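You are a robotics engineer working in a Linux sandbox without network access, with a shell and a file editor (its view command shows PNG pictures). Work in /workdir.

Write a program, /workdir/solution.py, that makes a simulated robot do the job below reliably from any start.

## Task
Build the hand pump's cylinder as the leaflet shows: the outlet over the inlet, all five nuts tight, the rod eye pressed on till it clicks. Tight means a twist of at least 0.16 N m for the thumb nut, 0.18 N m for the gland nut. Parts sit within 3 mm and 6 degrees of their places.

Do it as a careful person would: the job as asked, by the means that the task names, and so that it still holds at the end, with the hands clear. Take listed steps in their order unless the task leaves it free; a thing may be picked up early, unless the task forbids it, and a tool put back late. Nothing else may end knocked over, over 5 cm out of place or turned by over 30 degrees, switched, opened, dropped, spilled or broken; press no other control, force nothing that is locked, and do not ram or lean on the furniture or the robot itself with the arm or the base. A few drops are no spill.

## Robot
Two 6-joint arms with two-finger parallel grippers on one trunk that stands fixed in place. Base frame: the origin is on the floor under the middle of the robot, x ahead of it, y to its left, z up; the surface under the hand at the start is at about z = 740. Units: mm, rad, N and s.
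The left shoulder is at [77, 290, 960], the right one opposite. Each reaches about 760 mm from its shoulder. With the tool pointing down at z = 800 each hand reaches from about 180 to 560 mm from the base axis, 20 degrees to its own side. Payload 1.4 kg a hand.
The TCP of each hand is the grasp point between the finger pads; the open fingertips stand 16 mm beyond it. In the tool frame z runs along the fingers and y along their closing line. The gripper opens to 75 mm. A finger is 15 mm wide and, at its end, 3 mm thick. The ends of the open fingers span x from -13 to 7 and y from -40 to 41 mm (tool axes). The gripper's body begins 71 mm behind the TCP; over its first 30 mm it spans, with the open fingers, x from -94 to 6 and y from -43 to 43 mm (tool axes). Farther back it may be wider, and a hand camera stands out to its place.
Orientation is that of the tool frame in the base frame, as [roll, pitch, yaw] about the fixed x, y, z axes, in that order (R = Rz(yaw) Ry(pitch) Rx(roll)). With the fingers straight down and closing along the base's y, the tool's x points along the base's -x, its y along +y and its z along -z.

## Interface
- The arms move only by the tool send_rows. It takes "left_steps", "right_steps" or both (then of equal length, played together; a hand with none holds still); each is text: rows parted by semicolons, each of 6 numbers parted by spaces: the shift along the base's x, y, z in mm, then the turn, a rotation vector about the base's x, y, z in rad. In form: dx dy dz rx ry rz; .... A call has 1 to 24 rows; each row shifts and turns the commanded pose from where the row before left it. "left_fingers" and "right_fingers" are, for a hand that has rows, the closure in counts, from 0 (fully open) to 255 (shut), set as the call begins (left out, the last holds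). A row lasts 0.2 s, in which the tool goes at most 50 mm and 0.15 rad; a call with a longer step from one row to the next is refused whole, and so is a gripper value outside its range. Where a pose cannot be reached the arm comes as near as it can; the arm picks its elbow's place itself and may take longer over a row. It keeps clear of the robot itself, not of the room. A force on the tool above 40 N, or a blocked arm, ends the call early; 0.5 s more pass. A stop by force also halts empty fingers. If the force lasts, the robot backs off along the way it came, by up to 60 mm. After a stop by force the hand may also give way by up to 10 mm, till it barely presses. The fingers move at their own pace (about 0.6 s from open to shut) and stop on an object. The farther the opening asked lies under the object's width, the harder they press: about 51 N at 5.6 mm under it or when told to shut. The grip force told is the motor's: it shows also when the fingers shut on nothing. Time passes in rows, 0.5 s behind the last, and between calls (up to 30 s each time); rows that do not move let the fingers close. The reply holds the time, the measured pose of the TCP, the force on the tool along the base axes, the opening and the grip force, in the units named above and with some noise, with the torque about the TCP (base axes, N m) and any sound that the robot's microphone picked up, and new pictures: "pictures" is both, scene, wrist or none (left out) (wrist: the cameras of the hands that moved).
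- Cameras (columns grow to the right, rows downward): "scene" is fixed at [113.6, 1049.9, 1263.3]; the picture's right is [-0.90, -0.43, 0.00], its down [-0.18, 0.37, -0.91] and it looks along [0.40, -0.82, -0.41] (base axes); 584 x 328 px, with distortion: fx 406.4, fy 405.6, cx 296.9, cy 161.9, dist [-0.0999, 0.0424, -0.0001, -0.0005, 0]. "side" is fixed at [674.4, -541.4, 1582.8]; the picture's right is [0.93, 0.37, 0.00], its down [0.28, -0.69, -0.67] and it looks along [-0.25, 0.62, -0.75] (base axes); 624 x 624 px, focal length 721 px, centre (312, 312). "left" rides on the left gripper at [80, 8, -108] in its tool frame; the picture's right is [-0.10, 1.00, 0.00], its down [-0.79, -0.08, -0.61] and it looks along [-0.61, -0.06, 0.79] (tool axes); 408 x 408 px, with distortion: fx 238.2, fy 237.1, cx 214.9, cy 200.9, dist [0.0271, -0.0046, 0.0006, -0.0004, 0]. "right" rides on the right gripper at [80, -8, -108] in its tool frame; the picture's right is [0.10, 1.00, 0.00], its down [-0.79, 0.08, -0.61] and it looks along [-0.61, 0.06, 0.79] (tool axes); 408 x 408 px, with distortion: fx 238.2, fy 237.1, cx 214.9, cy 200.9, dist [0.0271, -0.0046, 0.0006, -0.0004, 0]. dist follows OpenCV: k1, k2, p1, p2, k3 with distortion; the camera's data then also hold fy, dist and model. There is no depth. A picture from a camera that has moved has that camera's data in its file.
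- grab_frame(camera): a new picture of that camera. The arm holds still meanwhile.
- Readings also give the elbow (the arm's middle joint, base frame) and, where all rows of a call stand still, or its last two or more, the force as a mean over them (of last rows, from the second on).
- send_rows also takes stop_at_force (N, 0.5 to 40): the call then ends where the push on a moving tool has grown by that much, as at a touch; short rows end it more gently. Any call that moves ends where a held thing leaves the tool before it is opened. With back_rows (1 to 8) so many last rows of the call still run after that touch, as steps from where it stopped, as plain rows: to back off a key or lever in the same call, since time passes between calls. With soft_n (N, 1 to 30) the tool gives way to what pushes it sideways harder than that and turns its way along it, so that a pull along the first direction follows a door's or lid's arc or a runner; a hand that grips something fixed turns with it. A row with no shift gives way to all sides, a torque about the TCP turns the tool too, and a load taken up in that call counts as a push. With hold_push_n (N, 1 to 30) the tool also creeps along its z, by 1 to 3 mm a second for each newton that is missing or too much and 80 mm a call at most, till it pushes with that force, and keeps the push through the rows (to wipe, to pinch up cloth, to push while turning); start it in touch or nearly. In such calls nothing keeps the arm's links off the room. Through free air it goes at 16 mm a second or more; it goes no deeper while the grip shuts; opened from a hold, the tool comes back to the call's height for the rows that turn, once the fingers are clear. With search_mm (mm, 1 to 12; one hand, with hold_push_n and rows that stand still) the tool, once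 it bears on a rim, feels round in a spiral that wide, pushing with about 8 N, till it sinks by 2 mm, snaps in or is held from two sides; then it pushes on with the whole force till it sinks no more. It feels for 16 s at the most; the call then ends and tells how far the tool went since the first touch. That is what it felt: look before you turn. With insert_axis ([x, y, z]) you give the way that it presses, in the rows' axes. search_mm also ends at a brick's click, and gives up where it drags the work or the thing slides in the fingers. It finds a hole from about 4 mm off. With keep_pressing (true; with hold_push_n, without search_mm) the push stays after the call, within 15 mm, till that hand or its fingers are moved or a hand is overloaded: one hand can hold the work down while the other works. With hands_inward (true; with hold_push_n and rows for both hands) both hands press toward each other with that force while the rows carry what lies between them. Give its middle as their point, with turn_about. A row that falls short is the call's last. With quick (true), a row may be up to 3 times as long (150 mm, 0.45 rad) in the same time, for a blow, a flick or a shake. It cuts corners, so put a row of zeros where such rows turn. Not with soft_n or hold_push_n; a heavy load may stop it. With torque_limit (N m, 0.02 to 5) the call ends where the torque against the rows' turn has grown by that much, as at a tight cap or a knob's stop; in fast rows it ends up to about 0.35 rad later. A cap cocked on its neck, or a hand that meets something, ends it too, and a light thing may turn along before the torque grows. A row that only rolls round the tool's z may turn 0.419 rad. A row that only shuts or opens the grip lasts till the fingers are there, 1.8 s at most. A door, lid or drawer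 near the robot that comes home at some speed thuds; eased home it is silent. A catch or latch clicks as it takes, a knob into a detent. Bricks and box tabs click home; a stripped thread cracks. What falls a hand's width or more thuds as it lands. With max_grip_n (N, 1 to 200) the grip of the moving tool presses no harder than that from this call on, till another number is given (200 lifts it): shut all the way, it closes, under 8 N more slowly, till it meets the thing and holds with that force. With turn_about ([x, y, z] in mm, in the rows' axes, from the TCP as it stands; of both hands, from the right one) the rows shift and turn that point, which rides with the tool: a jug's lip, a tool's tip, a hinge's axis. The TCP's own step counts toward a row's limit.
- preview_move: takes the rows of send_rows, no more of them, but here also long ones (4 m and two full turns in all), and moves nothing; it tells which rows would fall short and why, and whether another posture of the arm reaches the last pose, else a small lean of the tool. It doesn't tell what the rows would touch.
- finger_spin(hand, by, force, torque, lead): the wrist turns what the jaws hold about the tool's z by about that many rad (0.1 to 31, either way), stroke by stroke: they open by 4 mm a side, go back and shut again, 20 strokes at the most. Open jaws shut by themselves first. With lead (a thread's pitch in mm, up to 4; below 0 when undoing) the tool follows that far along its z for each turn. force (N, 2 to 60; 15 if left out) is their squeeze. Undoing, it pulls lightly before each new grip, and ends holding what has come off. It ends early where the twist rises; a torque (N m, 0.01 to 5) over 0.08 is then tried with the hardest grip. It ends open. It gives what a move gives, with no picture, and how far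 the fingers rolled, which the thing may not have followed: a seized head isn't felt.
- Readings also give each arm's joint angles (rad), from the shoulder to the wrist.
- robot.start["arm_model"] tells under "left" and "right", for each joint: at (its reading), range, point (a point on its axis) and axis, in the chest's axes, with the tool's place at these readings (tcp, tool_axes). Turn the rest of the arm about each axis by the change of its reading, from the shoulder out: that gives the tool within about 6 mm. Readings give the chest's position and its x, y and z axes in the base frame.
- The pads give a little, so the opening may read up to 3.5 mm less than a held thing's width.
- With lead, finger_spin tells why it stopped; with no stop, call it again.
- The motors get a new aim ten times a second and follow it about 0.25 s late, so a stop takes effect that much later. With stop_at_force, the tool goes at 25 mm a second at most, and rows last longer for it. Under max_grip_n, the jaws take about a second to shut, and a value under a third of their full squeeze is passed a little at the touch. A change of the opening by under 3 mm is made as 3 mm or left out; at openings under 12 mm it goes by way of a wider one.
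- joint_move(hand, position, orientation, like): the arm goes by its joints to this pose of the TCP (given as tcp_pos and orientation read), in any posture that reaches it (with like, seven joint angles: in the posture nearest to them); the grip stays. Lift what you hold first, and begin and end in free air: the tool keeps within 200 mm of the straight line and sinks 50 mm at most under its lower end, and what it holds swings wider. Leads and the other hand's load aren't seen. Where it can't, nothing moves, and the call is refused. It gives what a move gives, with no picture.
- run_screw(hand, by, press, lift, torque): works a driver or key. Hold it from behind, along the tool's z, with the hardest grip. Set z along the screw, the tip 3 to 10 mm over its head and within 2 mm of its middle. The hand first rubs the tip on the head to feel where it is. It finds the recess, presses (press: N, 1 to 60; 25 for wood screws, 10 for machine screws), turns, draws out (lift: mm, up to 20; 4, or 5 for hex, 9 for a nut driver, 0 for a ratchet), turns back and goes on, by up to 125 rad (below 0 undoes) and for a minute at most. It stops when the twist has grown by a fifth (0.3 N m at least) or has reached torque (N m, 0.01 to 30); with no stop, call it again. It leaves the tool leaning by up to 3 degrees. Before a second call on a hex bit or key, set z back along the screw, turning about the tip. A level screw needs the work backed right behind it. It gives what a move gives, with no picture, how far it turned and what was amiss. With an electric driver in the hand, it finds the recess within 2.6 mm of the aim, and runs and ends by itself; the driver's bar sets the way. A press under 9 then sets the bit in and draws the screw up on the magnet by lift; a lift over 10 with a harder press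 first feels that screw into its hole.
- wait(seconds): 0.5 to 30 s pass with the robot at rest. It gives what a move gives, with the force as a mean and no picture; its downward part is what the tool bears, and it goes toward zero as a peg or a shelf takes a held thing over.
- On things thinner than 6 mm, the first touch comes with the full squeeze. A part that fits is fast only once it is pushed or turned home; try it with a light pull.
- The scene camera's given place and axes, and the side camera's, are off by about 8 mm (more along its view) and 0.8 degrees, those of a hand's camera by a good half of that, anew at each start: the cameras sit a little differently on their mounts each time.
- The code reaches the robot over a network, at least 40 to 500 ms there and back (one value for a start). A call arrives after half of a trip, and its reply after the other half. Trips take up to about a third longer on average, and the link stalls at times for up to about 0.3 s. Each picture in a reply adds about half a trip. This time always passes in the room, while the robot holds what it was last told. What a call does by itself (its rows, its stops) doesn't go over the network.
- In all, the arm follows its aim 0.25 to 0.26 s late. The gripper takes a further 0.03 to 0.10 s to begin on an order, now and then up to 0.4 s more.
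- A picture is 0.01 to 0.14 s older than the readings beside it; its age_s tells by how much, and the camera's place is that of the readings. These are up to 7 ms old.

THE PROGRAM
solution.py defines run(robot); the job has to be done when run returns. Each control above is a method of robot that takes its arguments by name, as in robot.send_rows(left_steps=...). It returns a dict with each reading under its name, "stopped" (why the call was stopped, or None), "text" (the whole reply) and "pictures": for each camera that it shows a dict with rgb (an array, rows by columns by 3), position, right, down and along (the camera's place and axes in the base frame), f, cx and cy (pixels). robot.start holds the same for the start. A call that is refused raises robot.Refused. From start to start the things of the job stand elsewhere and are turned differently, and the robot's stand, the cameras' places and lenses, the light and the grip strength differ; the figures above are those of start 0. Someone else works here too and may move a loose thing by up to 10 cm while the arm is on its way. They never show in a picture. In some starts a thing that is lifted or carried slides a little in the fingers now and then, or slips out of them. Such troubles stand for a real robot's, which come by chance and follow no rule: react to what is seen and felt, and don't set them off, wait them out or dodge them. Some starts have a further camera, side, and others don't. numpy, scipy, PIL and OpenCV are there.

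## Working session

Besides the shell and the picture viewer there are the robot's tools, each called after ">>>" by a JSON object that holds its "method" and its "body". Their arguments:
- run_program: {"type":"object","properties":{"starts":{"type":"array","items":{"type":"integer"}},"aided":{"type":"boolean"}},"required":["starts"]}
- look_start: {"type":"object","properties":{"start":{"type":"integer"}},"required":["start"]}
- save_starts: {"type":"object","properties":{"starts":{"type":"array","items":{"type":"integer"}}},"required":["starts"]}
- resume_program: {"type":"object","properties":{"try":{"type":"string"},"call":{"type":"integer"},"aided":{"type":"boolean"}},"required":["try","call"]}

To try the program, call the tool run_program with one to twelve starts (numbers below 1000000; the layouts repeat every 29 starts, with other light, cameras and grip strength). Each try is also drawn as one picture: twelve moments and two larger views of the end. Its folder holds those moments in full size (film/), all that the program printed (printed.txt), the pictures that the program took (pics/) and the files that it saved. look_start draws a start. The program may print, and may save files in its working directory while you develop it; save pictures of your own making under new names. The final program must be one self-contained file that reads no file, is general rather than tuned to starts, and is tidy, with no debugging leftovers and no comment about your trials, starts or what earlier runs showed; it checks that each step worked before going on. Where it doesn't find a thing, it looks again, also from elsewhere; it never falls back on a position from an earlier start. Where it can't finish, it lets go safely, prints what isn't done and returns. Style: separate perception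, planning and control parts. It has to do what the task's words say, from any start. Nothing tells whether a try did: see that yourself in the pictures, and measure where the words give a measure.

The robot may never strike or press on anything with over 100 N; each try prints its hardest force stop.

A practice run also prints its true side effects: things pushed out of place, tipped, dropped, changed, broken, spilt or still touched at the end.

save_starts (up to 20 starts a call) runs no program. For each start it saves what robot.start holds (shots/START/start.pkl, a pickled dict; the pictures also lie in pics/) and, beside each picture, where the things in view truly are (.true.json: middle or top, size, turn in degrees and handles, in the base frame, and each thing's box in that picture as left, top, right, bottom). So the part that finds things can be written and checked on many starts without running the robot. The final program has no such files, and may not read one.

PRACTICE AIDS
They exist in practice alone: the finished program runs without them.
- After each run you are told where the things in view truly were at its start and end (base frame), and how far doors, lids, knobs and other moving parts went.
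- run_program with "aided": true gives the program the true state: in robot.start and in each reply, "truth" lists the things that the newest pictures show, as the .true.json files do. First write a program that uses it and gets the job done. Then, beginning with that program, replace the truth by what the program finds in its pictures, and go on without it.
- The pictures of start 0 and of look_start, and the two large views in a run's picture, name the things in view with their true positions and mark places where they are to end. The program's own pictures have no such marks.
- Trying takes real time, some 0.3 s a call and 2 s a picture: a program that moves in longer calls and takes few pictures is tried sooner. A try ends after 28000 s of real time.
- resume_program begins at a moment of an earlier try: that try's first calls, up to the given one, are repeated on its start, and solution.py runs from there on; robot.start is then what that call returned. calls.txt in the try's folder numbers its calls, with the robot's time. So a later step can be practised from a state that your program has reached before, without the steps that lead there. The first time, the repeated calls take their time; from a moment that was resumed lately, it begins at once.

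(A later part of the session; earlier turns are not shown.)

```bash
cd /workdir && cat src/f_control.py src/g_hands.py
```

```text
# ======================================================================================
# Control: moving a soft arm whose joints stick
# ======================================================================================

STIFFNESS = np.array([80.0, 80.0, 80.0, 40.0, 10.0, 10.0])  # N m per rad between command and reading
SHAKE = np.array([0.009, 0.012, 0.014, 0.017, 0.018, 0.017])  # just enough to free each unloaded joint


def load_friction(hand, q):
    """By how much more each joint trails its command because of the weight that it bears."""
    return abs(gravity_torque(hand, q)) * [0, 0.15, 0.16, 0.2, 0.1, 0] / STIFFNESS


def read_pose(reply, hand):
    return pose(reply[hand + "_tcp_pos"], Rotation.from_euler("xyz", reply[hand + "_orientation"]).as_matrix())


def row_lengths(hand, q, speed, spin):
    """How many rows each step of a joint path takes at so many mm and rad a row."""
    T = forward(hand, q)
    turns = turn_vector(axes(T[1:]) @ np.swapaxes(axes(T[:-1]), -1, -2))
    return np.maximum(norm(np.diff(origin(T), axis=0)) / speed, norm(turns) / spin)


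def paced(hand, corners, speed, spin=0.125):
    """One set of joint angles a row along a path, easing out at its end."""
    q = np.vstack([np.linspace(a, b, 6, endpoint=False) for a, b in zip(corners, corners[1:])] + [corners[-1]])
    done = np.r_[0, np.cumsum(np.maximum(row_lengths(hand, q, speed, spin), norm(np.diff(q, axis=0)) / 0.2) + 1e-9)]
    left, step = [0.0], min(1.0, 2.5 / speed)
    while left[-1] + step < done[-1]:
        left.append(left[-1] + step)
        step = min(1.0, 2.5 * step)
    return np.stack([np.interp(done[-1] - np.array(left[::-1]), done, joint) for joint in q.T], -1)


class Arm:
    """Drives one arm. Each command leads the wanted joint angles by the friction learnt so far."""

    def __init__(self, robot, world, hand):
        self.robot, self.world, self.hand, self.model = robot, world, hand, world.arms[hand]
        self.lead = np.array([[-6, -8, -8, -12, -13, -13], [6, 3, 5, 12, 13, 13]]) / 1000
        self.way, self.aim, self.view = np.ones(6), read_pose(robot.start, hand), None
        self.fits, self.heard = {}, ""
        self.take(robot.start)

    def take(self, reply):
        measured = read_pose(reply, self.hand)
        if "commanded pose is now the measured" in reply.get("text", ""):
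            self.aim = measured
        q = joints_for(self.hand, measured)
        self.lag = np.nan_to_num(joints_for(self.hand, self.aim) - q)
        self.reply, self.width = reply, reply[self.hand + "_grip_width"]
        reading = Reading(q, np.tanh(self.lag / 0.005), self.width)
        self.world.note(self.hand, reading)
        if self.hand in (reply.get("pictures") or {}):
            self.view = View(self.hand, reply["pictures"][self.hand], reading)
            self.fits = self.world.observe(self.view)
        self.heard += "".join(line for line in reply.get("text", "").splitlines() if "heard" in line)

    def sees(self, thing):
        """Whether the last picture shows a thing; of the ball in its seat there is only the glint."""
        if thing.kind == "ball" and isinstance(thing.carrier, Thing):
            top = apply(thing.carrier.local, square(4, 0.5) + 40 * EZ)
            return self.world.shows(self.view, top.mean(0)) and self.view.glint(
                self.view.pixels(self.world.camera_of(self.view), top)) > 0.05
        return is_good(self.fits.get(thing), thing.kind)

    def tool(self):
        return self.world.pose_of(self.hand)

    def joints(self):
        reading = self.world.readings[self.hand]
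        return reading.joints + self.model.values[self.model.BACKLASH] * reading.slack

    def send(self, commands, opening=None, look=False, **options):
        """Sends joint commands, one a row; gives why the robot stopped, if it did."""
        commands = np.clip(commands, JOINT_LOW, JOINT_HIGH)
        commands[:, 2] = np.maximum(commands[:, 2], 0.3)
        poses, stride = [self.aim], 3 if options.get("quick") else 1
        for T in forward(self.hand, commands):
            step = motion_between(poses[-1], T)
            count = 1 + int(max(norm(step[:3]) / 49, norm(step[3:]) / 0.148) / stride)
            poses += list(nudged(poses[-1], np.arange(1, count + 1)[:, None] / count * step))
        if opening is not None:
            options[self.hand + "_fingers"] = int(np.clip(round(255 * (1 - opening / 75)), 0, 255))
        for first in range(1, len(poses), 24):
            rows, aim = [], self.aim
            for T in poses[first:first + 24]:
                step = motion_between(aim, T)  # the robot keeps 0.1 mm and 0.01 degree of each step
                step = np.r_[step[:3].round(1), np.radians(np.degrees(step[3:]).round(2))]
                rows.append(" ".join(f"{value:.7f}" for value in step))
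                aim = nudged(aim, step)
            pictures = "wrist" if look and first + 24 >= len(poses) else "none"
            reply = self.robot.send_rows(**{self.hand + "_steps": ";".join(rows)}, pictures=pictures, **options)
            self.aim = aim
            self.take(reply)
            stopped = reply["stopped"]
            if "out of reach" in reply["text"]:
                self.hold_here()
                stopped = "out of reach"
            if stopped:
                if look:
                    self.take(self.robot.send_rows(**{self.hand + "_steps": "0 0 0 0 0 0"}, pictures="wrist"))
                return stopped
        return None

    def hold_here(self):
        """Makes the measured pose the commanded one."""
        self.aim = read_pose(self.reply, self.hand)
        self.take(self.robot.joint_move(hand=self.hand, position=list(origin(self.aim)),
                                        orientation=list(self.reply[self.hand + "_orientation"])))

    def led(self, path):
        """The commands for a joint path, and how far each joint has run since it last reversed."""
        way, furthest, run, commands = self.way, self.joints(), np.zeros(6), []
        for q in path:
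            ahead = (q - furthest) * way
            reverses = ahead < -0.002
            run = np.where(reverses, -ahead, run + np.maximum(ahead, 0))
            way, furthest = np.where(reverses, -way, way), np.where(reverses | (ahead > 0), q, furthest)
            lead = np.where(way > 0, self.lead[1], self.lead[0]) + way * load_friction(self.hand, q)
            commands.append(q + lead - self.model.values[self.model.BACKLASH] * way)
        self.way = way
        return np.array(commands), run

    def drive(self, path, free=True, look=False, force=0.0, **options):
        """Runs along a joint path, bearing down with a force. On a free way it learns the friction."""
        commands, run = self.led(path)
        commands -= force * jacobian(self.hand, path[-1])[2] / 1000 / STIFFNESS
        stopped = self.send(np.vstack([commands] + [commands[-1:]] * int(look)), look=look, **options)
        side, joint = (self.way > 0).astype(int), np.arange(6)
        surprise = self.lag - self.lead[side, joint] - self.way * load_friction(self.hand, path[-1])
        if free and not stopped and abs(surprise).max() < 0.025:
            self.lead[side, joint] += 0.3 * np.clip(surprise, -0.008, 0.008) * (run > 0.012)
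        return stopped

    def reachable(self, poses):
        """The joint angles for a row of poses; at a joint's limit the tool leans instead."""
        q = self.model.joints(np.asarray(poses))
        for k in np.flatnonzero(joint_room(q) < 0.005):
            q[k] = self.model.nearest_joints(poses[k], q[k - 1] if k else self.joints())
        return q

    def straight(self, T):
        motion = motion_between(self.tool(), T)
        steps = np.linspace(0, 1, 2 + int(norm(motion[:3]) / 8 + norm(motion[3:]) / 0.08))
        return self.reachable(nudged(self.tool(), steps[:, None] * motion))

    def line(self, T, speed=12.0, **options):
        return self.drive(paced(self.hand, self.straight(T), speed), **options)

    def rise(self, height, speed=12.0, **options):
        return self.line(shifted(self.tool(), height * EZ), speed, **options)

    def poise(self, T, onward, **options):
        """Comes to a pose with each joint already running the way that the move onward needs."""
        q, ahead = self.reachable([T, onward])
        ahead = ahead - q
        way = np.where(abs(ahead) > 0.006, np.sign(ahead), [1, 1, -1, 1, 1, 1])
        run_up = way * [0.013, 0.016, 0.016, 0.02, 0.024, 0.02]
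        return self.drive(q - np.array([1, 1, 0.6, 0.25, 0])[:, None] * run_up, **options)

    def set_grip(self, opening, squeeze=None, look=False):
        options = {} if squeeze is None else {"max_grip_n": squeeze}
        self.send(joints_for(self.hand, self.aim)[None], opening, look, **options)

    def look(self):
        self.send(joints_for(self.hand, self.aim)[None], look=True)

    def press(self, poses, force, shake=0.0, **options):
        """Commands poses, one a row, with a force added, and shakes the joints so that they yield."""
        q = self.reachable(poses)
        push = jacobian(self.hand, q[-1])[:3].T @ force / 1000 / STIFFNESS
        swing = (-1.0) ** np.arange(len(q))[:, None] * np.minimum(1, np.arange(len(q))[::-1] / 3)[:, None]
        self.way = np.where(push != 0, np.sign(push), self.way)
        swing = shake * swing * (SHAKE + load_friction(self.hand, q)) * [1, 1, -1, 1, 1, 1]
        return self.send(q + push + self.lead.mean(0) + swing, **options)



# ======================================================================================
# Control: looking round, taking and putting down
# ======================================================================================

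# The tour of looks over the table, for the left arm: heading, reach, height, pitch, roll and lean.
TOUR = np.array([(-0.95, 290, 975, -0.25, 0, 0), (-0.95, 330, 985, 0.3, 0, 0), (-0.95, 440, 970, 0.3, -0.2, 0),
                 (-0.65, 450, 970, 0.3, 0, 0), (-0.3, 430, 970, 0.3, 0.3, 0), (-0.55, 300, 970, -0.05, -1, 0.15),
                 (-0.35, 320, 985, 0.3, 0, 0), (-0.3, 260, 970, -0.3, 0.2, -0.25), (0, 270, 975, -0.05, 1, 0),
                 (0.25, 260, 985, 0.25, 0, 0), (0.6, 235, 985, 0.1, 0.3, 0)])
OVER_ALL, OVER_SMALL = TABLE + 205, TABLE + 62  # heights of the tool that clear parts not yet found


class Lookout:
    """Moves the arms about, one at a time, to find the parts."""

    def __init__(self, robot):
        self.world = World(MOUNTS)
        self.planner, self.finder = Planner(self.world), Finder(self.world)
        self.arms = {hand: Arm(robot, self.world, hand) for hand in SIDE}
        self.parked, self.last_seen, self.strictness = set(), None, 1.0

    def go(self, hand, q, **options):
        arm, lowest = self.arms[hand], self.lowest() if self.world.missing() else TABLE
        corners = self.planner.route(hand, arm.joints(), q, max(arm.width, options.get("opening") or 0), lowest)
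        self.parked.discard(hand)
        stopped = arm.drive(paced(hand, corners, 38.0), **options)
        if stopped:
            raise Mishap(f"the {hand} arm was stopped on its way: {stopped}")

    def lowest(self):
        return OVER_ALL if set(LARGE) & set(self.world.missing()) else OVER_SMALL

    def park(self, hand):
        if hand not in self.parked:
            self.go(hand, self.planner.joints(hand, PARK[hand]))
            self.parked.add(hand)

    def travel(self, hand, T, **options):
        self.park(OTHER[hand])
        arm, q = self.arms[hand], self.planner.joints(hand, T)
        self.go(hand, q if joint_room(q) > 0.01 else arm.model.nearest_joints(T, np.where(np.isnan(q), arm.joints(), q)),
                **options)

    def view_from(self, hand, q):
        self.park(OTHER[hand])
        self.go(hand, q, opening=75, look=True)
        return self.arms[hand].view

    def tour(self, scatter=0.0):
        views = []
        for hand, side in SIDE.items():
            stops = TOUR + scatter * self.planner.random.normal(0, [0.15, 25, 10, 0.15, 0.4, 0.15], TOUR.shape)
            for yaw, reach, z, pitch, roll, lean in stops * [side, 1, 1, 1, side, side]:
                ahead = about(EZ, yaw) @ EX
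                T = pose(arm_base(hand) * [1, 1, 0] + reach * ahead + z * EZ, about(ahead, lean) @ tool_axes(yaw, pitch, roll))
                q = np.clip(self.planner.joints(hand, T), JOINT_LOW + 0.04, JOINT_HIGH - 0.04)
                if joint_room(q) > 0 and self.planner.clearance(hand, q, 75)[0] > 20:
                    views.append(self.view_from(hand, q))
        return views

    def views_of(self, point, count, earlier=(), hands=tuple(SIDE), lowest=None, **wishes):
        """So many views of a point from different sides; earlier ones that show it from near by count."""
        world = self.world
        views = [view for view in earlier if world.shows(view, point) and norm(origin(world.camera_of(view)) - point) < 250]
        while len(views) < count:
            eyes = [origin(world.camera_of(view)) for view in views]
            views.append(self.view_from(*self.planner.viewpoint(point, eyes, hands, lowest or self.lowest(), **wishes)))
        return views

    def survey(self):
        """Finds the board, the table's outline, the leaflet and the parts."""
        views = [arm.view for arm in self.arms.values()]
        for scatter in (0.0, 0.5, 0.5):
            if not self.world.every("board"):
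                views = views[-12:] + self.tour(scatter)
                self.finder.balance(views)
                self.finder.find_board(views)
        if not self.world.every("board"):
            raise Mishap("the parts board was not found")
        self.finder.map_table(views)
        self.identify(views)

    def identify(self, views, near=None):
        """Enters the missing parts that the views show, after a closer look at each."""
        world, finder = self.world, self.finder
        for kind in (kind for kind in LARGE if kind in world.missing()):
            for tilt in RESTS.get(kind, (0,)):
                guess = finder.guess_large(views, kind, (tilt,), near)
                log("  large", kind, tilt, guess.score, origin(guess.pose))
                if guess.score > (0.1 if kind == "barrel" else 0.18):
                    close = self.views_of(apply(guess.pose, MIDDLE[kind]), 2, distance=260, slope=0.8)
                    thing = finder.enter(views, guess)
                    fits = finder.review(close, [thing])
                    log("    fits", [fit.quality.round(2) for fit in fits])
                    if sum(is_good(fit, kind) and fit.quality > 0.28 * (tilt > 0) for fit in fits) > (tilt > 0):
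                        break
                    world.remove(thing)
        places, close = list(finder.spots(views)), []
        while places and set(world.missing()) - set(LARGE):
            last = origin(world.camera_of(close[-1])) if close else arm_base(MAIN)
            place = places.pop(int(np.argmin(norm(np.array(places[:max(1, len(world.missing()))]) - last))))
            if not finder.explained(place):
                pair = self.views_of(place, 2, close)
                close = [view for view in close[-5:] if view not in pair] + pair
                guess = finder.guess_small(pair, place)
                log("  spot", place, [(g.kind, round(g.score, 2), g.pose is not None and int(np.degrees(tilt_of(g.pose)))) for g in finder.dbg[:3]])
                if guess.score > {"ball": 0.36, "gland nut": 0.5}.get(guess.kind, 0.39) * self.strictness:
                    self.admit(pair, guess)

    def admit(self, views, guess):
        """Enters a small part, if need be in the stead of a less sure one of its kind."""
        world = self.world
        rivals = [thing for thing in world.loose() if thing.kind == guess.kind]
        if any(norm(world.middle_of(thing) - apply(guess.pose, MIDDLE[guess.kind])) < 12 for thing in world.things):
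            return
        if guess.kind not in world.missing() and rivals and min(thing.score for thing in rivals) < guess.score - 0.1:
            world.remove(min(rivals, key=lambda thing: thing.score))
        if guess.kind in world.missing():
            self.finder.enter(views, guess)

    def search(self, near=None):
        """Looks for the missing parts: round the place where one was last, then all over the table."""
        if near is not None:
            point = near * [1, 1, 0] + (TABLE + 10) * EZ
            self.identify(self.views_of(point, 3, distance=280), point)
        if self.world.missing():
            self.identify(self.tour(1.0))
        if self.world.missing():
            self.strictness = max(self.strictness - 0.1, 0.7)

    def find_foot(self):
        """Finds the foot anew after it has moved."""
        foot = self.world.the("foot")
        for count in (2, 4):
            views = self.views_of(origin(foot.local) + 50 * EZ, count, lowest=OVER_ALL, distance=300, slope=0.7)
            guess = self.finder.guess_large(views, "foot", near=origin(foot.local))
            log("  foot", guess.score, motion_between(foot.local, guess.pose))
            if guess.score > 0.25:
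                self.world.place(foot, guess.pose, [2, 2, 0.3], 0.002, 0.05)
                if any(is_good(fit, "foot") for fit in self.finder.review(views, [foot])):
                    return
        raise Mishap("the foot is not where it was")


class Hands(Lookout):
    """Takes parts, carries them and puts them down, with either arm."""

    def lose(self, thing, why):
        """Gives up what was known of a part's place."""
        self.last_seen = self.world.middle_of(thing)
        if thing.kind == "foot":
            thing.misses = 2
        else:
            self.world.remove(thing)
        raise Mishap(f"the {thing.kind} {why}")

    def descend(self, arm, goal, start, tolerance, attempts=3, look=False, slack=0.6):
        """Comes down to goal() from so far above, and again from there until it is near enough."""
        bias = np.zeros(3)
        for attempt in range(attempts):
            stopped = (arm.poise(shifted(goal(), bias + start * EZ), shifted(goal(), bias))
                       or arm.line(shifted(goal(), bias), 6.0, look=look))
            if stopped:
                raise Mishap(f"the {arm.hand} arm was stopped on its way down: {stopped}")
            miss = origin(arm.tool()) - origin(goal())
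            log("    miss", miss)
            if max(norm(miss[:2]), abs(miss[2]) - slack) < tolerance * (1 + attempt / attempts) or attempt == attempts - 1:
                return miss
            bias = np.clip(bias - miss * (0.7 if norm(miss) > 2.5 else 1 / (attempt + 2)), -12, 12)
            arm.rise(start)

    def close_on(self, thing, grasp):
        """Comes down over a part, after seeing that it is there, and shuts the fingers on it."""
        arm, world, grip = self.arms[grasp.hand], self.world, GRIPS[thing.kind]

        def goal():
            return thing.local @ inverse(grasp.hold)

        thing.local = grasp.start
        world.loosen(thing, [1.5, 1.5, 0])
        self.travel(grasp.hand, shifted(goal(), grasp.rise * EZ), opening=grasp.opening, look=True)
        fit = arm.fits.get(thing)
        log("  hover", thing.kind, fit and (fit.quality.round(2), fit.surprise.round(1), fit.count))
        if thing.kind != "lump" and not arm.sees(thing):
            self.lose(thing, "is not where it was")
        miss = self.descend(arm, goal, 22, 1.6, 5, look=arm.joints()[2] < 1.1)
        if norm(miss) > 4:
            arm.rise(grasp.rise)
            self.lose(thing, "cannot be reached as it seemed")
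        if thing.kind in SEALS and thing.local[2, 3] < world.floor_under(origin(thing.local)) + 3:
            arm.press([shifted(goal(), -0.8 * EZ)] * 5, -1.5 * EZ, 1.0)
        arm.set_grip(0, grip.squeeze)
        log("  width", arm.width)
        if not self.holds(arm, thing.kind):
            arm.set_grip(max(grasp.opening, arm.width + 6))
            arm.rise(grasp.rise)
            self.lose(thing, "was not gripped")

    @staticmethod
    def holds(arm, kind):
        width = GRIPS[kind].width
        return 8 < arm.width < 40 if kind == "lump" else max(0.8 * width - 4, 0.7) < arm.width < width + 3

    def take(self, thing, grasp):
        arm, world = self.arms[grasp.hand], self.world
        self.close_on(thing, grasp)
        hold = inverse(arm.tool()) @ thing.local
        hold = pose(origin(hold), turn_between(hold[:3, 2], unit(hold[:3, 2] * [1, 0, 1])) @ axes(hold))
        hold[1, 3] = grasp.hold[1, 3]  # the pads square and centre it
        world.place(thing, hold, [0.8, 0.4, 0.7], [0.012, 0.012 + 0.05 * (tilt_of(thing.local) > 0.1)], 0.012, grasp.hand)
        arm.rise(HOVER, 8.0, look=True, free=False)
        fit = arm.fits.get(thing)
        log("  held", fit and (fit.quality.round(2), fit.surprise.round(1), fit.count), motion_between(hold, thing.local), arm.width)
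        self.check_hold(arm, thing)

    def check_hold(self, arm, thing):
        if not self.holds(arm, thing.kind):
            self.lose(thing, "slipped out of the fingers")

    def carry(self, thing, goals):
        """Brings a held part over the best of the goals; gives that goal."""
        arm = self.arms[thing.carrier]
        goal = self.planner.placing(arm.hand, thing, goals)
        self.travel(arm.hand, shifted(goal.pose, goal.rise * EZ) @ inverse(thing.local), look=True)
        self.check_hold(arm, thing)
        return goal

    def put(self, thing, goals):
        """Sets a held part down on the table, and sees that it stays there."""
        arm, world = self.arms[thing.carrier], self.world
        goal = self.carry(thing, goals)
        arm.line(shifted(goal.pose, 2 * EZ) @ inverse(thing.local), 6.0, free=False)
        arm.press([shifted(goal.pose, z * EZ) @ inverse(thing.local) for z in (1, 0.5, 0, 0, 0, 0)], -1.0 * EZ, 1.0)
        self.check_hold(arm, thing)
        landed = world.resting(thing.kind, axes(goal.pose), world.middle_of(thing))
        log("  put", motion_between(goal.pose, world.pose_of(thing)))
        arm.set_grip(max(arm.width, GRIPS[thing.kind].width) + 10)
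        world.place(thing, landed, [1.5, 1.5, 0.2], 0.002, 0.05)
        arm.rise(goal.rise, 8.0, look=True, free=False)
        if thing.kind == "lump" or not arm.sees(thing):
            self.lose(thing, "is to be looked for where it was put")

    def move(self, thing, goals=(), nested=False):
        """Takes a part that can go to the goals at once, and says so; else brings it a move nearer to that."""
        try:
            grasp, stopover = self.planner.next_move(thing, goals)
        except Mishap:
            if nested:
                raise
            return self.work_free(thing)
        log("move", thing.kind, grasp.hand, np.array(self.planner.dbg), "from", origin(thing.local), int(np.degrees(tilt_of(thing.local))), "to", stopover and origin(stopover.pose))
        self.take(thing, grasp)
        if stopover:
            self.put(thing, [stopover])
        return stopover is None

    def work_free(self, thing):
        """For a part with no square grasp: moves a neighbour away, or takes the part anyhow."""
        world, planner, middle = self.world, self.planner, self.world.middle_of(thing)
        for other in sorted(world.loose(), key=lambda other: norm(world.middle_of(other) - middle))[1:5]:
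            if np.isfinite(planner.taking_cost(thing, [other])) and np.isfinite(planner.taking_cost(other)):
                return self.move(other, nested=True)
        if thing.kind not in LARGE and thing.kind not in SEALS:
            lump = world.add("lump", pose(), 1.0, 0.0)
            for lift in (0, 3, 6):
                lump.local = pose(middle * [1, 1, 0] + (world.floor_under(middle) + lift) * EZ)
                if np.isfinite(planner.taking_cost(lump, [thing])):
                    world.remove(thing)
                    return self.move(lump, nested=True)
            world.remove(lump)
        self.lose(thing, "cannot be reached")
```

```bash
cd /workdir && ls exp && cat exp/lg.sh exp/full.py exp/ed.py
```

```text
__pycache__
base.py
chk.py
close.py
d1.py
d2.py
d3.py
d4.py
dev.py
dims.py
dims2.py
e2.py
e3.py
e4.py
e5.py
e6.py
e7.py
ed.py
edges.py
errmodel.py
far.py
far2.py
fitcams.py
fitdims.py
fitfinger.py
fr.py
ft.py
full.py
hd.py
ins.py
lay.py
lg.sh
lib.py
mock.py
multi.sh
nut.py
p1.py
rep.py
res.py
rg.py
show.py
stair.py
sv.py
t1.py
t2.py
tour.py
tr.py
vis.py
x1.py
x2.py
x3.py
#!/bin/sh
awk -v a=$2 -v b=$3 '$1>=a && $1<=b' /workdir/runs/$1/log.txt | grep -v "  force [0-9]" | sed 's/  */ /g' | cut -c1-${4:-130}
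"""runs the builder with logging and checkpoints; RESUME=(path) to go on from one"""
from lib import *
import lib,traceback,resource
cv2.setNumThreads(1)
class Spy:
    def __init__(s,robot): s.r=robot;s.start=robot.start;s.n=0;s.Refused=robot.Refused;s.truth=[];s.clock=0;s.pics=0
    def __getattr__(s,name):
        f=getattr(s.r,name)
        def call(**k):
            o=f(**k);s.n+=1;s.clock=o.get('clock',s.clock);s.pics+=len(o.get('pictures') or {})
            if o.get('truth'): s.truth=true_things(o['truth'])
            extra=[l for l in o['text'].split('\n') if l and not l.startswith(('left_','right_','chest','clock','stops so','left joints allow','right joints allow','truth'))]
            if extra: lib.log(f'[{s.n}]',' | '.join(extra)[:200])
            if os.path.exists('/workdir/STOP') or os.path.exists('STOP'): raise KeyboardInterrupt
            return o
        return call
SPY=[None];LOG=[None]
def log(*a):
    t=' '.join(str(np.round(x,2) if isinstance(x,(float,np.ndarray,np.floating)) else x) for x in a).replace('np.float64','').replace('np.float32','')
    LOG[0].write(f'{SPY[0].n:4d} {t}\n');LOG[0].flush()
BAD=[0,5]
def say(*a):
    log('!!',*a);print(f'[{SPY[0].n}]',*a);BAD[0]+=1
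    if BAD[0]==BAD[1]: raise SystemExit
import fcntl,ctypes,contextlib
LIBC=ctypes.CDLL('libc.so.6')
@contextlib.contextmanager
def slot(n=4):
    while True:
        for i in range(n):
            f=open(f'/tmp/slot{i}','w')
            try: fcntl.flock(f,fcntl.LOCK_EX|fcntl.LOCK_NB)
            except OSError: f.close();continue
            try: yield
            finally: LIBC.malloc_trim(0);f.close()
            return
        import select;select.select([],[],[],2)
lib.log=log;lib.print=say
def save(job,k):
    keep={}
    for h,a in job.arms.items():
        keep[h]=a.robot,a.reply,a.view._maps;a.robot=None;a.reply={k:v for k,v in a.reply.items() if k!='pictures'};a.view._maps=None
    room=job.world.table_room;job.world.table_room=np.float16(room);sm={h:a.view.smooth for h,a in job.arms.items()}
    for a in job.arms.values(): a.view.smooth=None
    pickle.dump((SPY[0].n,k,job),open(f'ck_{SPY[0].n}.pkl','wb'));job.world.table_room=room
    for h,a in job.arms.items(): a.robot,a.reply,a.view._maps=keep[h];a.view.smooth=sm[h]
def load(path):
    n,k,job=pickle.load(open(path,'rb'));job.world.table_room=np.float64(job.world.table_room)
    for a in job.arms.values(): a.view.smooth=cv2.GaussianBlur(a.view.rgb.astype(np.float32),(0,0),.6)
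    for t in job.world.things: t.shapes,t.surface=SHAPES[t.kind],SURFACE[t.kind]
    return n,k,job
_take=Arm.take
def take(self,reply):
    _take(self,reply)
    if self.hand in (reply.get('pictures') or {}):
        W=self.world;p={k:v for k,v in reply['pictures'][self.hand].items() if k!='rgb'}
        pickle.dump((SPY[0].n,self.hand,p,tuple(self.view.reading),{h:a.values.copy() for h,a in W.arms.items()},[(t.kind,W.pose_of(t),t.carrier if isinstance(t.carrier,str) else None,self.fits.get(t) and self.fits[t][3:]) for t in W.things],[t for _,_,t in SPY[0].truth]),open('views.pkl','ab'))
Arm.take=take
def truly(job,kind,p):
    T=[(norm(origin(P)[:2]-p[:2]),t) for k,P,t in SPY[0].truth if k==kind]
    if not T: return ''
    t=min(T,key=lambda x:x[0])[1];return f"z{t['foot_top_z'][0]-740:.0f}"+(f" tilt{t['tilt']}" if t['tilt']>1 and kind!='ball' else '')
def go(robot,resume=None,last=99,hook=None,hang=0):
    if hang and int(robot.start['left_tcp_pos'][0]*10)%hang==0:
        _at=Fitting.pose_at;print('hang');d=about(EZ,robot.start['left_tcp_pos'][1]*7)@EX*3
        Fitting.pose_at=lambda s,z:shifted(_at(s,z),d*(s.thing.kind=='barrel seal' and z>80))
    spy=SPY[0]=Spy(robot);LOG[0]=open('log.txt','w');out=[];t0=time.time()
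    try:
        if resume:
            spy.n,k,job=load(resume)
            for a in job.arms.values(): a.robot=spy
            a=job.arms['left'];a.take({k:v for k,v in robot.start.items() if k!='pictures'});a.hold_here()
        else:
            job=Builder(spy);k=0
            with slot(): job.survey()
            out.append(f'survey@{spy.n} missing {job.world.missing()}')
            for t in job.world.things: log('have',t.kind,job.world.middle_of(t),int(np.degrees(tilt_of(t.local))),t.score)
            save(job,0)
        if hook: return hook(job)
        steps=job.steps()
        while k<min(last,len(steps)):
            verb,f,a=steps[k];log('=====',k,verb,a,spy.clock);BAD[0]=0;job.attempt(f,*a);k+=1;save(job,k);LIBC.malloc_trim(0);th=job.fitted.get((a+(None,))[:2]) or job.fitted['head',None]
            out.append(f"{verb[0] if verb!='fit' else a[0].replace('thumb ','').replace('barrel seal','seal').replace('gland ','g')}@{spy.n} {truly(job,th.kind,origin(job.world.pose_of(th)))}".strip())
        job.withdraw();out.append('END')
    except Mishap as e: say('Stopped',e);job.withdraw()
    except (SystemExit,KeyboardInterrupt): pass
    except BaseException: log(traceback.format_exc());print(traceback.format_exc()[-700:])
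    finally: print(', '.join(out),f't={spy.clock} pics={spy.pics} real={time.time()-t0:.0f} cpu={time.process_time():.0f} mem={resource.getrusage(0).ru_maxrss//1000}')
def sub(f,a,b):
    import glob
    f=f if '/' in f else glob.glob(f'/workdir/src/{f}_*.py')[0]
    s=open(f).read();assert s.count(a)==1,(f,a,s.count(a));open(f,'w').write(s.replace(a,b))
def swap(f,start,end,new):
    """replace from the line that holds start up to (not including) the text end"""
    import glob
    f=f if '/' in f else glob.glob(f'/workdir/src/{f}_*.py')[0]
    s=open(f).read();assert s.count(start)==1,(f,start,s.count(start));i=s.index(start);j=s.index(end,i+1) if end else len(s);open(f,'w').write(s[:i]+new+s[j:])
```

```bash
cd /workdir && cat src/a_geometry.py | sed -n 20,220p
```

```text
# ======================================================================================
# Geometry and kinematics
# ======================================================================================

EX, EY, EZ = np.eye(3)
TABLE, CELL = 740.0, 2.0
GRID = np.stack(np.meshgrid(np.arange(130, 900, CELL), np.arange(-600, 760, CELL), TABLE, indexing="ij"), -1)[:, :, 0]
SIDE, OTHER = {"left": 1, "right": -1}, {"left": "right", "right": "left"}
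JOINT_LOW = np.array([-2.583, -1.536, 0.035, -1.536, 0.035, -2.059]) + 0.105
JOINT_HIGH = np.array([3.019, 2.059, 3.054, 1.536, 3.107, 2.059]) - 0.105
FINGERS_DOWN = np.diag([-1.0, 1.0, -1.0])
UPPER_ARM, FOREARM, WRIST_DROP = 264.0, np.array([245.0, 0.0, 60.0]), 74.0
WRIST_TO_TCP = np.array([-44.0, 0.0, -166.3])


def log(*a):  #DBG
    print(*[np.round(x, 2) if isinstance(x, (float, np.ndarray, np.floating)) else x for x in a])  #DBG
#DBG
#DBG
def norm(v):
    return np.linalg.norm(v, axis=-1)


def unit(v):
    return v / (norm(v)[..., None] + 1e-12)


def skew(v):
    return np.cross(np.eye(3), np.asarray(v, float)[..., None, :])


def turn(vector):
    """Rotation matrices for rotation vectors."""
    angle = norm(vector)[..., None, None] + 1e-12
    k = skew(vector) / angle
    return np.eye(3) + np.sin(angle) * k + (1 - np.cos(angle)) * k @ k


def about(axis, angle):
    return turn(np.asarray(angle, float)[..., None] * axis)


def turn_vector(R):
    return Rotation.from_matrix(R).as_rotvec()


def turn_between(a, b):
    """The shortest rotation that takes direction a to direction b."""
    axis = np.cross(a, b)
    return turn(unit(axis + 1e-9 * EX) * np.arctan2(norm(axis), a @ b))


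def wrap(angle, period=2 * np.pi):
    return (angle + period / 2) % period - period / 2


def pose(p=(0, 0, 0), R=np.eye(3)):
    p = np.asarray(p, float)
    T = np.zeros(np.broadcast_shapes(p.shape[:-1], R.shape[:-2]) + (4, 4))
    T[..., :3, :3], T[..., :3, 3], T[..., 3, 3] = R, p, 1
    return T


def origin(T):
    return T[..., :3, 3]


def axes(T):
    return T[..., :3, :3]


def yaw_of(T):
    return np.arctan2(T[..., 1, 0], T[..., 0, 0])


def tilt_of(T):
    return np.arccos(np.clip(T[..., 2, 2], -1, 1))


def inverse(T):
    R = np.swapaxes(axes(T), -1, -2)
    return pose(-(R @ origin(T)[..., None])[..., 0], R)


def apply(T, points):
    """Points (n x 3, or one) carried by a pose or by each of a stack of poses."""
    points = np.asarray(points, float)
    if points.ndim == 1:
        return axes(T) @ points + origin(T)
    return points @ np.swapaxes(axes(T), -1, -2) + origin(T)[..., None, :]


def shifted(T, shift):
    return pose(origin(T) + shift, axes(T))


def nudged(T, motion):
    """The pose shifted by motion[:3] and turned about its own origin by motion[3:]."""
    return pose(origin(T) + motion[..., :3], turn(motion[..., 3:]) @ axes(T))


def motion_between(A, B):
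    return np.r_[origin(B) - origin(A), turn_vector(axes(B) @ axes(A).T)]


def lever(offset):
    """Carries a small motion from one point to the point at this offset from it."""
    L = np.eye(6)
    L[:3, 3:] = -skew(offset)
    return L


def cell_of(points):
    """The cells of the table's grid under these points."""
    index = np.round((np.asarray(points)[..., :2] - GRID[0, 0, :2]) / CELL).astype(int)
    return tuple(np.moveaxis(np.clip(index, 0, np.array(GRID.shape[:2]) - 1), -1, 0))


def arm_base(hand):
    return np.array([60.0, 300.0 * SIDE[hand], 960.0])


def heading(hand, point):
    offset = np.asarray(point)[..., :2] - arm_base(hand)[:2]
    return np.arctan2(offset[..., 1], offset[..., 0])


def reach_of(hand, point):
    return norm(np.asarray(point)[..., :2] - arm_base(hand)[:2])


def tool_axes(yaw, pitch=0.0, roll=0.0):
    """Fingers down, then leaning toward the direction yaw by pitch, the camera behind."""
    return about(EZ, yaw) @ about(EY, -np.asarray(pitch)) @ about(EZ, roll) @ FINGERS_DOWN


def chain(hand, q):
    """A point on each joint's axis, each axis, and the tool's pose."""
    s, q = SIDE[hand], np.moveaxis(np.asarray(q, float), -1, 0)
    R1 = about(EZ, -s * q[0])
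    R2 = R1 @ about(EY, q[1])
    R3 = R2 @ about(EY, q[2] - np.pi / 2)
    R4 = R3 @ about(EY, q[3] - np.pi / 2)
    R5 = R4 @ about(EX, s * (q[4] - np.pi / 2))
    R6 = R5 @ about(EZ, s * q[5])
    shoulder = arm_base(hand) + 20 * R1[..., 0]
    elbow = shoulder + UPPER_ARM * R2[..., 2]
    fore = elbow + R3 @ FOREARM
    wrist = fore - WRIST_DROP * R4[..., 2]
    points = np.stack([shoulder - 20 * R1[..., 0], shoulder, elbow, fore, wrist, wrist], -2)
    spins = np.stack([-s * R1[..., 2], R1[..., 1], R1[..., 1], R1[..., 1],
                      s * R4[..., 0], s * R5[..., 2]], -2)
    return points, spins, pose(wrist + R6 @ WRIST_TO_TCP, R6 @ FINGERS_DOWN)


def forward(hand, q):
    return chain(hand, q)[2]


def jacobian(hand, q):
    points, spins, T = chain(hand, q)
    return np.vstack([np.cross(spins, origin(T) - points).T, spins.T])


def joints_for(hand, T):
    """Joint angles for tool poses; NaN where the arm is too short."""
    s, R = SIDE[hand], axes(T) @ FINGERS_DOWN
    wrist = origin(T) - R @ WRIST_TO_TCP - arm_base(hand)
    yaw = np.arctan2(wrist[..., 1], wrist[..., 0])
    M = about(EZ, -yaw) @ R
    lean = np.arcsin(np.clip(-M[..., 1, 2], -1, 1))
    pitch = np.arctan2(M[..., 0, 2], M[..., 2, 2])
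    roll = np.arctan2(M[..., 1, 0], M[..., 1, 1])
    r = norm(wrist[..., :2]) - 20 + WRIST_DROP * np.sin(pitch)
    z = wrist[..., 2] + WRIST_DROP * np.cos(pitch)
    fore = norm(FOREARM)
    cosine = (r * r + z * z - UPPER_ARM ** 2 - fore ** 2) / (2 * UPPER_ARM * fore)
    bend = np.arccos(np.where(abs(cosine) < 1, cosine, np.nan))
    q2 = np.arctan2(r, z) - np.arctan2(fore * np.sin(bend), UPPER_ARM + fore * cosine)
    q3 = bend + np.arctan2(FOREARM[2], FOREARM[0])
    return np.stack([-s * yaw, q2, q3, pitch - q2 - q3 + np.pi, s * lean + np.pi / 2, s * roll], -1)


def joint_room(q):
    """Distance to the nearest joint limit or to the stretched elbow; negative if beyond."""
    room = np.minimum(q - JOINT_LOW, JOINT_HIGH - q).min(-1)
    return np.nan_to_num(np.minimum(room, q[..., 2] - 0.45), nan=-1.0)


def gravity_torque(hand, q):
    """What the links' weight puts on each joint, in N m."""
    points, spins, T = chain(hand, q)
    p = np.moveaxis(points, -2, 0)
    masses = [(1.47, (p[1] + p[2]) / 2), (0.98, (p[2] + p[3]) / 2), (0.47, 0.3 * p[3] + 0.7 * p[4]),
              (0.4, p[4] + 20 * T[..., :3, 2]), (0.7, p[4] + 80 * T[..., :3, 2])]
    torque = np.zeros(np.shape(q))
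    for link, (mass, centre) in enumerate(masses):
        moment = np.cross(centre[..., None, :] - points, -9.81e-3 * mass * EZ)
        torque += (moment * spins).sum(-1) * (np.arange(6) <= link + 1)
    return torque
```

```bash
cd /workdir && cat src/b_models.py | sed -n 95,261p
```

```text
        d = eye - points
        t = np.clip(((self.centre - points) * d).sum(1) / (d * d).sum(1), 0, 1)
        return norm(points + d * t[:, None] - self.centre) < self.radius + grow

    def distance(self, points):
        return norm(points - self.centre) - self.radius

    def surface(self, step):
        ways = np.array([v for v in itertools.product((-1.0, 0.0, 1.0), repeat=3) if any(v)])
        return self.centre + self.radius * unit(ways)


class Solid:
    """A convex solid, given by its corners."""

    opaque = True

    def __init__(self, corners):
        self.corners = np.array(corners, float)
        self.planes = np.unique(ConvexHull(self.corners).equations.round(6), axis=0)
        on = abs(self.corners @ self.planes[:, :3].T + self.planes[:, 3]) < 1e-2
        self.ridges = [(i, j, on[i] & on[j]) for i, j in itertools.combinations(range(len(on)), 2)
                       if (on[i] & on[j]).sum() > 1]

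    def edges(self, eye, step):
        facing = self.planes @ np.r_[eye, 1] > 0
        return joined(along_segment(self.corners[i], self.corners[j], step)
                      for i, j, faces in self.ridges if facing[faces].any())

    def hides(self, points, eye, grow):
        height = points @ self.planes[:, :3].T + self.planes[:, 3] - grow
        rate = (eye - points) @ self.planes[:, :3].T + 1e-9
        t = -height / rate
        return np.where(rate < 0, t, 0).max(1, initial=0) < np.where(rate > 0, t, 1).min(1, initial=1)

    def distance(self, points):
        return (points @ self.planes[:, :3].T + self.planes[:, 3]).max(1)

    def surface(self, step):
        ridges = joined(along_segment(self.corners[i], self.corners[j], step) for i, j, _ in self.ridges)
        return np.vstack([self.corners, ridges[0]])


def block(xs, ys, zs):
    return Solid(list(itertools.product(xs, ys, zs)))


def ring(radius, z, place=(0, 0, 0)):
    """The rim of a hole in a flat face."""
    return Tube(radius, z, z, frame=pose(place), opaque=False, rims=(False, True))


def pipe(height):
    return Tube(5.6, 45, 70, frame=pose(height * EZ, about(EY, np.pi / 2)), rims=(False, True))


# Each part's frame lies in the middle of its underside, with z up as it is built in.
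# The pipes of the foot and of the head point along x.
ROD_PLACES = np.array([[34.0, 34, 0], [-34, 34, 0], [-34, -34, 0], [34, -34, 0]])
PLATE_TOP, BOSS_TOP, ROD_TOP, PISTON_TOP, HEAD_PLATE, BOARD_TOP = 22.9, 44.0, 168.0, 206.5, 18.8, 12.0
EYE_RING = pose(23.6 * EZ, about(EX, np.pi / 2))
SHAPES = {
    "foot": [block((-44.5, 44.5), (-44.5, 44.5), (0.5, PLATE_TOP)), Tube(22.5, PLATE_TOP, 42.5), pipe(13.0),
             Tube(20.9, 42.5, BOSS_TOP, 10.0, rims=(False, True))]
    + [Tube(2.8, PLATE_TOP, ROD_TOP, frame=pose(place)) for place in ROD_PLACES],
    "ball": [Ball(9.2)],
    "barrel seal": [Tube(28.4, 0, 4, 23.0)],
    "barrel": [Tube(26.7, 0, 115, 23.0, opaque=False)],
    "piston": [Tube(22.4, 0, 15), Tube(4.7, 15, 163)],
    "disc": [Tube(19.0, 0, 4, 5.5)],
    "head": [block((-45, 45), (-45, 45), (5, HEAD_PLATE)), Tube(9.8, HEAD_PLATE, 35, 5.6), pipe(11.8)]
    + [ring(4.0, HEAD_PLATE, place) for place in ROD_PLACES],
    "thumb nut": [Tube(11.1, 4, 14, 2.9), Tube(6.5, 0, 4, 2.9, rims=(True, False))],
    "gland seal": [Tube(9.8, 0, 5, 5.6)],
    "gland nut": [Tube(14.4, 0, 17, 5.2), ring(10.0, 0)],
    "buffer": [Tube(11.8, 0, 10, 5.2)],
    "eye": [Tube(9.0, 0, 14.3), Tube(8.1, -4.4, 4.4, 3.8, frame=EYE_RING), ring(5.0, 0)],
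    "lump": [Tube(16.0, 0, 18)],  # stands in for a small part that is taken anyhow
    "board": [block((-115, 115), (-95, 95), (0, BOARD_TOP))],
}
PARTS = ["foot", "head", "piston", "barrel", "ball", "barrel seal", "disc", "gland seal", "gland nut", "buffer",
         "eye"] + 4 * ["thumb nut"]
LARGE, SEALS = PARTS[:4], ("barrel seal", "disc", "gland seal")
TWO_WAY = SEALS + ("barrel", "buffer")  # alike at both ends
KEYED, DROPPED = ("foot", "head"), ("ball", "barrel seal")  # not round; out of the hand's reach between the rods
# The angles between a part's axis and the vertical at which it rests on a flat top.
RESTS = {"barrel": (0, 90), "piston": (0, 97), "buffer": (0, 90), "thumb nut": (0, 90, 180),
         "gland nut": (0, 90, 180), "eye": (0, 90)}
# The least and the most of a part's two tints and of its brightness against its surroundings.
COLOURS = {"ball": ((0, 0, -0.7), (0.15, 0.3, 0.1)), "barrel seal": ((0.7, 0, -0.4), (1.3, 0.35, 0.7)),
           "disc": ((-0.8, -0.9, -0.3), (-0.3, -0.4, 0.7)), "gland seal": ((-1.1, 0.3, -0.7), (-0.25, 0.8, 0.3)),
           "buffer": ((-0.1, -0.1, -2.2), (0.15, 0.2, -0.8)), "thumb nut": ((0.15, 0.65, -1), (0.5, 1.7, 0.7)),
           "gland nut": ((0, -0.05, -0.8), (0.2, 0.5, 0.5)), "eye": ((0.2, 0.9, -0.2), (0.4, 2.2, 0.6)),
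           "barrel": ((-0.1, -0.05, -0.3), (-0.02, 0.08, 0.05))}
# The heights of a part's underside over the foot's: where it is clear above the pump, where it meets an
# opening or a rod's end, where it is let go and where it then rests. Then the hardest push that it gets,
# and the price of holding it at a slant.
Seat = namedtuple("Seat", "above entries release rest push slant")
SEATS = {
    "ball": Seat(185, (), 92, 23, 0, 10),
    "barrel seal": Seat(185, (), 100, 37, 0, 8),
    "barrel": Seat(185, (BOSS_TOP,), 27, 27, 26, 4),
    "piston": Seat(185, (142,), 45, 44, 14, 2),
    "disc": Seat(222, (PISTON_TOP,), 185, 60, 6, 5),
    "head": Seat(222, (PISTON_TOP - 5, ROD_TOP - 5), 138.5, 138, 9, 4),
    "thumb nut": Seat(184, (ROD_TOP,), 164, 164, 3, 5),
    "gland seal": Seat(222, (PISTON_TOP,), 177, 177, 22, 6),
    "gland nut": Seat(222, (193,), 169.5, 169.5, 16, 5),
    "buffer": Seat(222, (PISTON_TOP,), 183, 183, 25, 6),
    "eye": Seat(222, (PISTON_TOP,), 193, 193, 32, 8),
}
# How the barrel's seal may come to lie: level round the boss, askew round it, or hanging on its top.
SEAL_POSES = [pose(z * EZ) for z in (25, 31, 37, 42)] + [
    pose(R=about(EZ, np.radians(azimuth))) @ pose([x, 0, z], about(EY, tilt))
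    for x, z, tilt in ((0, 34, 0.2), (3, 38, 0.55)) for azimuth in range(0, 360, 30)]
LEAFLET_WIDTH, LEAFLET_SECTION = 420.0, ((-6, 0), (92, 270), (200, 0))
SURFACE = {kind: np.vstack([shape.surface(7.0) for shape in shapes]) for kind, shapes in SHAPES.items()}
MIDDLE = {kind: EZ * points[:, 2].max() / 2 for kind, points in SURFACE.items()}

# A finger's section at each level z of the tool frame: x of its back and front, and its thickness.
FINGER = np.array([[16.0, -6, 5, 2.7], [2, -18.6, 5, 5.2], [-11, -30, 5, 7.6],
                   [-40, -58, 5.3, 19.5], [-55, -88, 6, 24]])
# The line of a finger that its own camera sees against the background; y counts from the pad.
FINGER_LINE = np.array([[-47.0, 2.0, -29.6], [-18.6, 0.15, 1.9], [-5.6, 0.1, 15.8], [4.3, 0.15, 16.1],
                        [4.95, 2.7, 16.5], [5.1, 7.6, -11.3], [5.3, 22.3, -47.2]])
FINGER_SOLIDS = [Solid([(x, y, z) for z, back, front, thick in FINGER[i:i + 2]
                        for x in (back, front) for y in (0, thick)]) for i in range(len(FINGER) - 1)]
PALM = block((-94, 7), (-70, 70), (-110, -55))
MOUNTS = {"left": pose([79.3, 7.8, -108.1], turn(np.array([-0.4965, -0.5472, 1.6017]))),
          "right": pose([79.3, -9.0, -108.0], turn(np.array([-0.5336, -0.4836, 1.4156])))}


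@lru_cache(maxsize=None)
def hand_spheres(hand, width):
    """The hand as spheres in the tool frame: rows of x, y, z and radius."""
    rows = []
    for z in np.r_[16:-12:-4.0, -15:-56:-5.0]:
        back, front, thick = (np.interp(-z, -FINGER[:, 0], FINGER[:, k]) for k in (1, 2, 3))
        xs, ys = np.linspace(back, front, int((front - back) / 5) + 2), np.linspace(0, thick, int(thick / 4.5) + 2)
        rows += [(x, side * (width / 2 + y), z, 0) for x in xs for y in ys for side in (1, -1)
                 if x in (back, front) or y in (0, thick)]
    half = max(46, width / 2 + 25)
    rows += [(x, y, z, 6) for x in np.linspace(-88, 0, 11) for y in np.linspace(6 - half, half - 6, 11)
             for z in (-62, -76, -90) if z == -62 or x in (-88, 0) or abs(y) > half - 7]
    rows += [(-45, 0, z, 34) for z in (-105, -130, -155, -180)]
    rows += [(x, 8 * SIDE[hand], -122, 9) for x in range(0, 70, 12)] + [(83, 8 * SIDE[hand], -116, 17)]
    return np.array(rows, float)


class FingerPair:
    """Both fingers at some opening, as the hand's own camera sees them."""

    def __init__(self, width):
        self.width = width

    def edges(self, eye, step):
        lines = [(FINGER_LINE + EY * self.width / 2) * [1, side, 1] for side in (1, -1)]
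        return joined(along_segment(a, b, step / 3 if norm(b - a) < 13 else step)
                      for line in lines for a, b in zip(line, line[1:]))

    def hides(self, points, eye, grow):
        hidden = PALM.hides(points, eye, grow)
        for side, solid in itertools.product((1, -1), FINGER_SOLIDS):
            mirror, gap = np.array([1, side, 1]), EY * self.width / 2
            hidden |= solid.hides(points * mirror - gap, eye * mirror - gap, grow)
        return hidden
```

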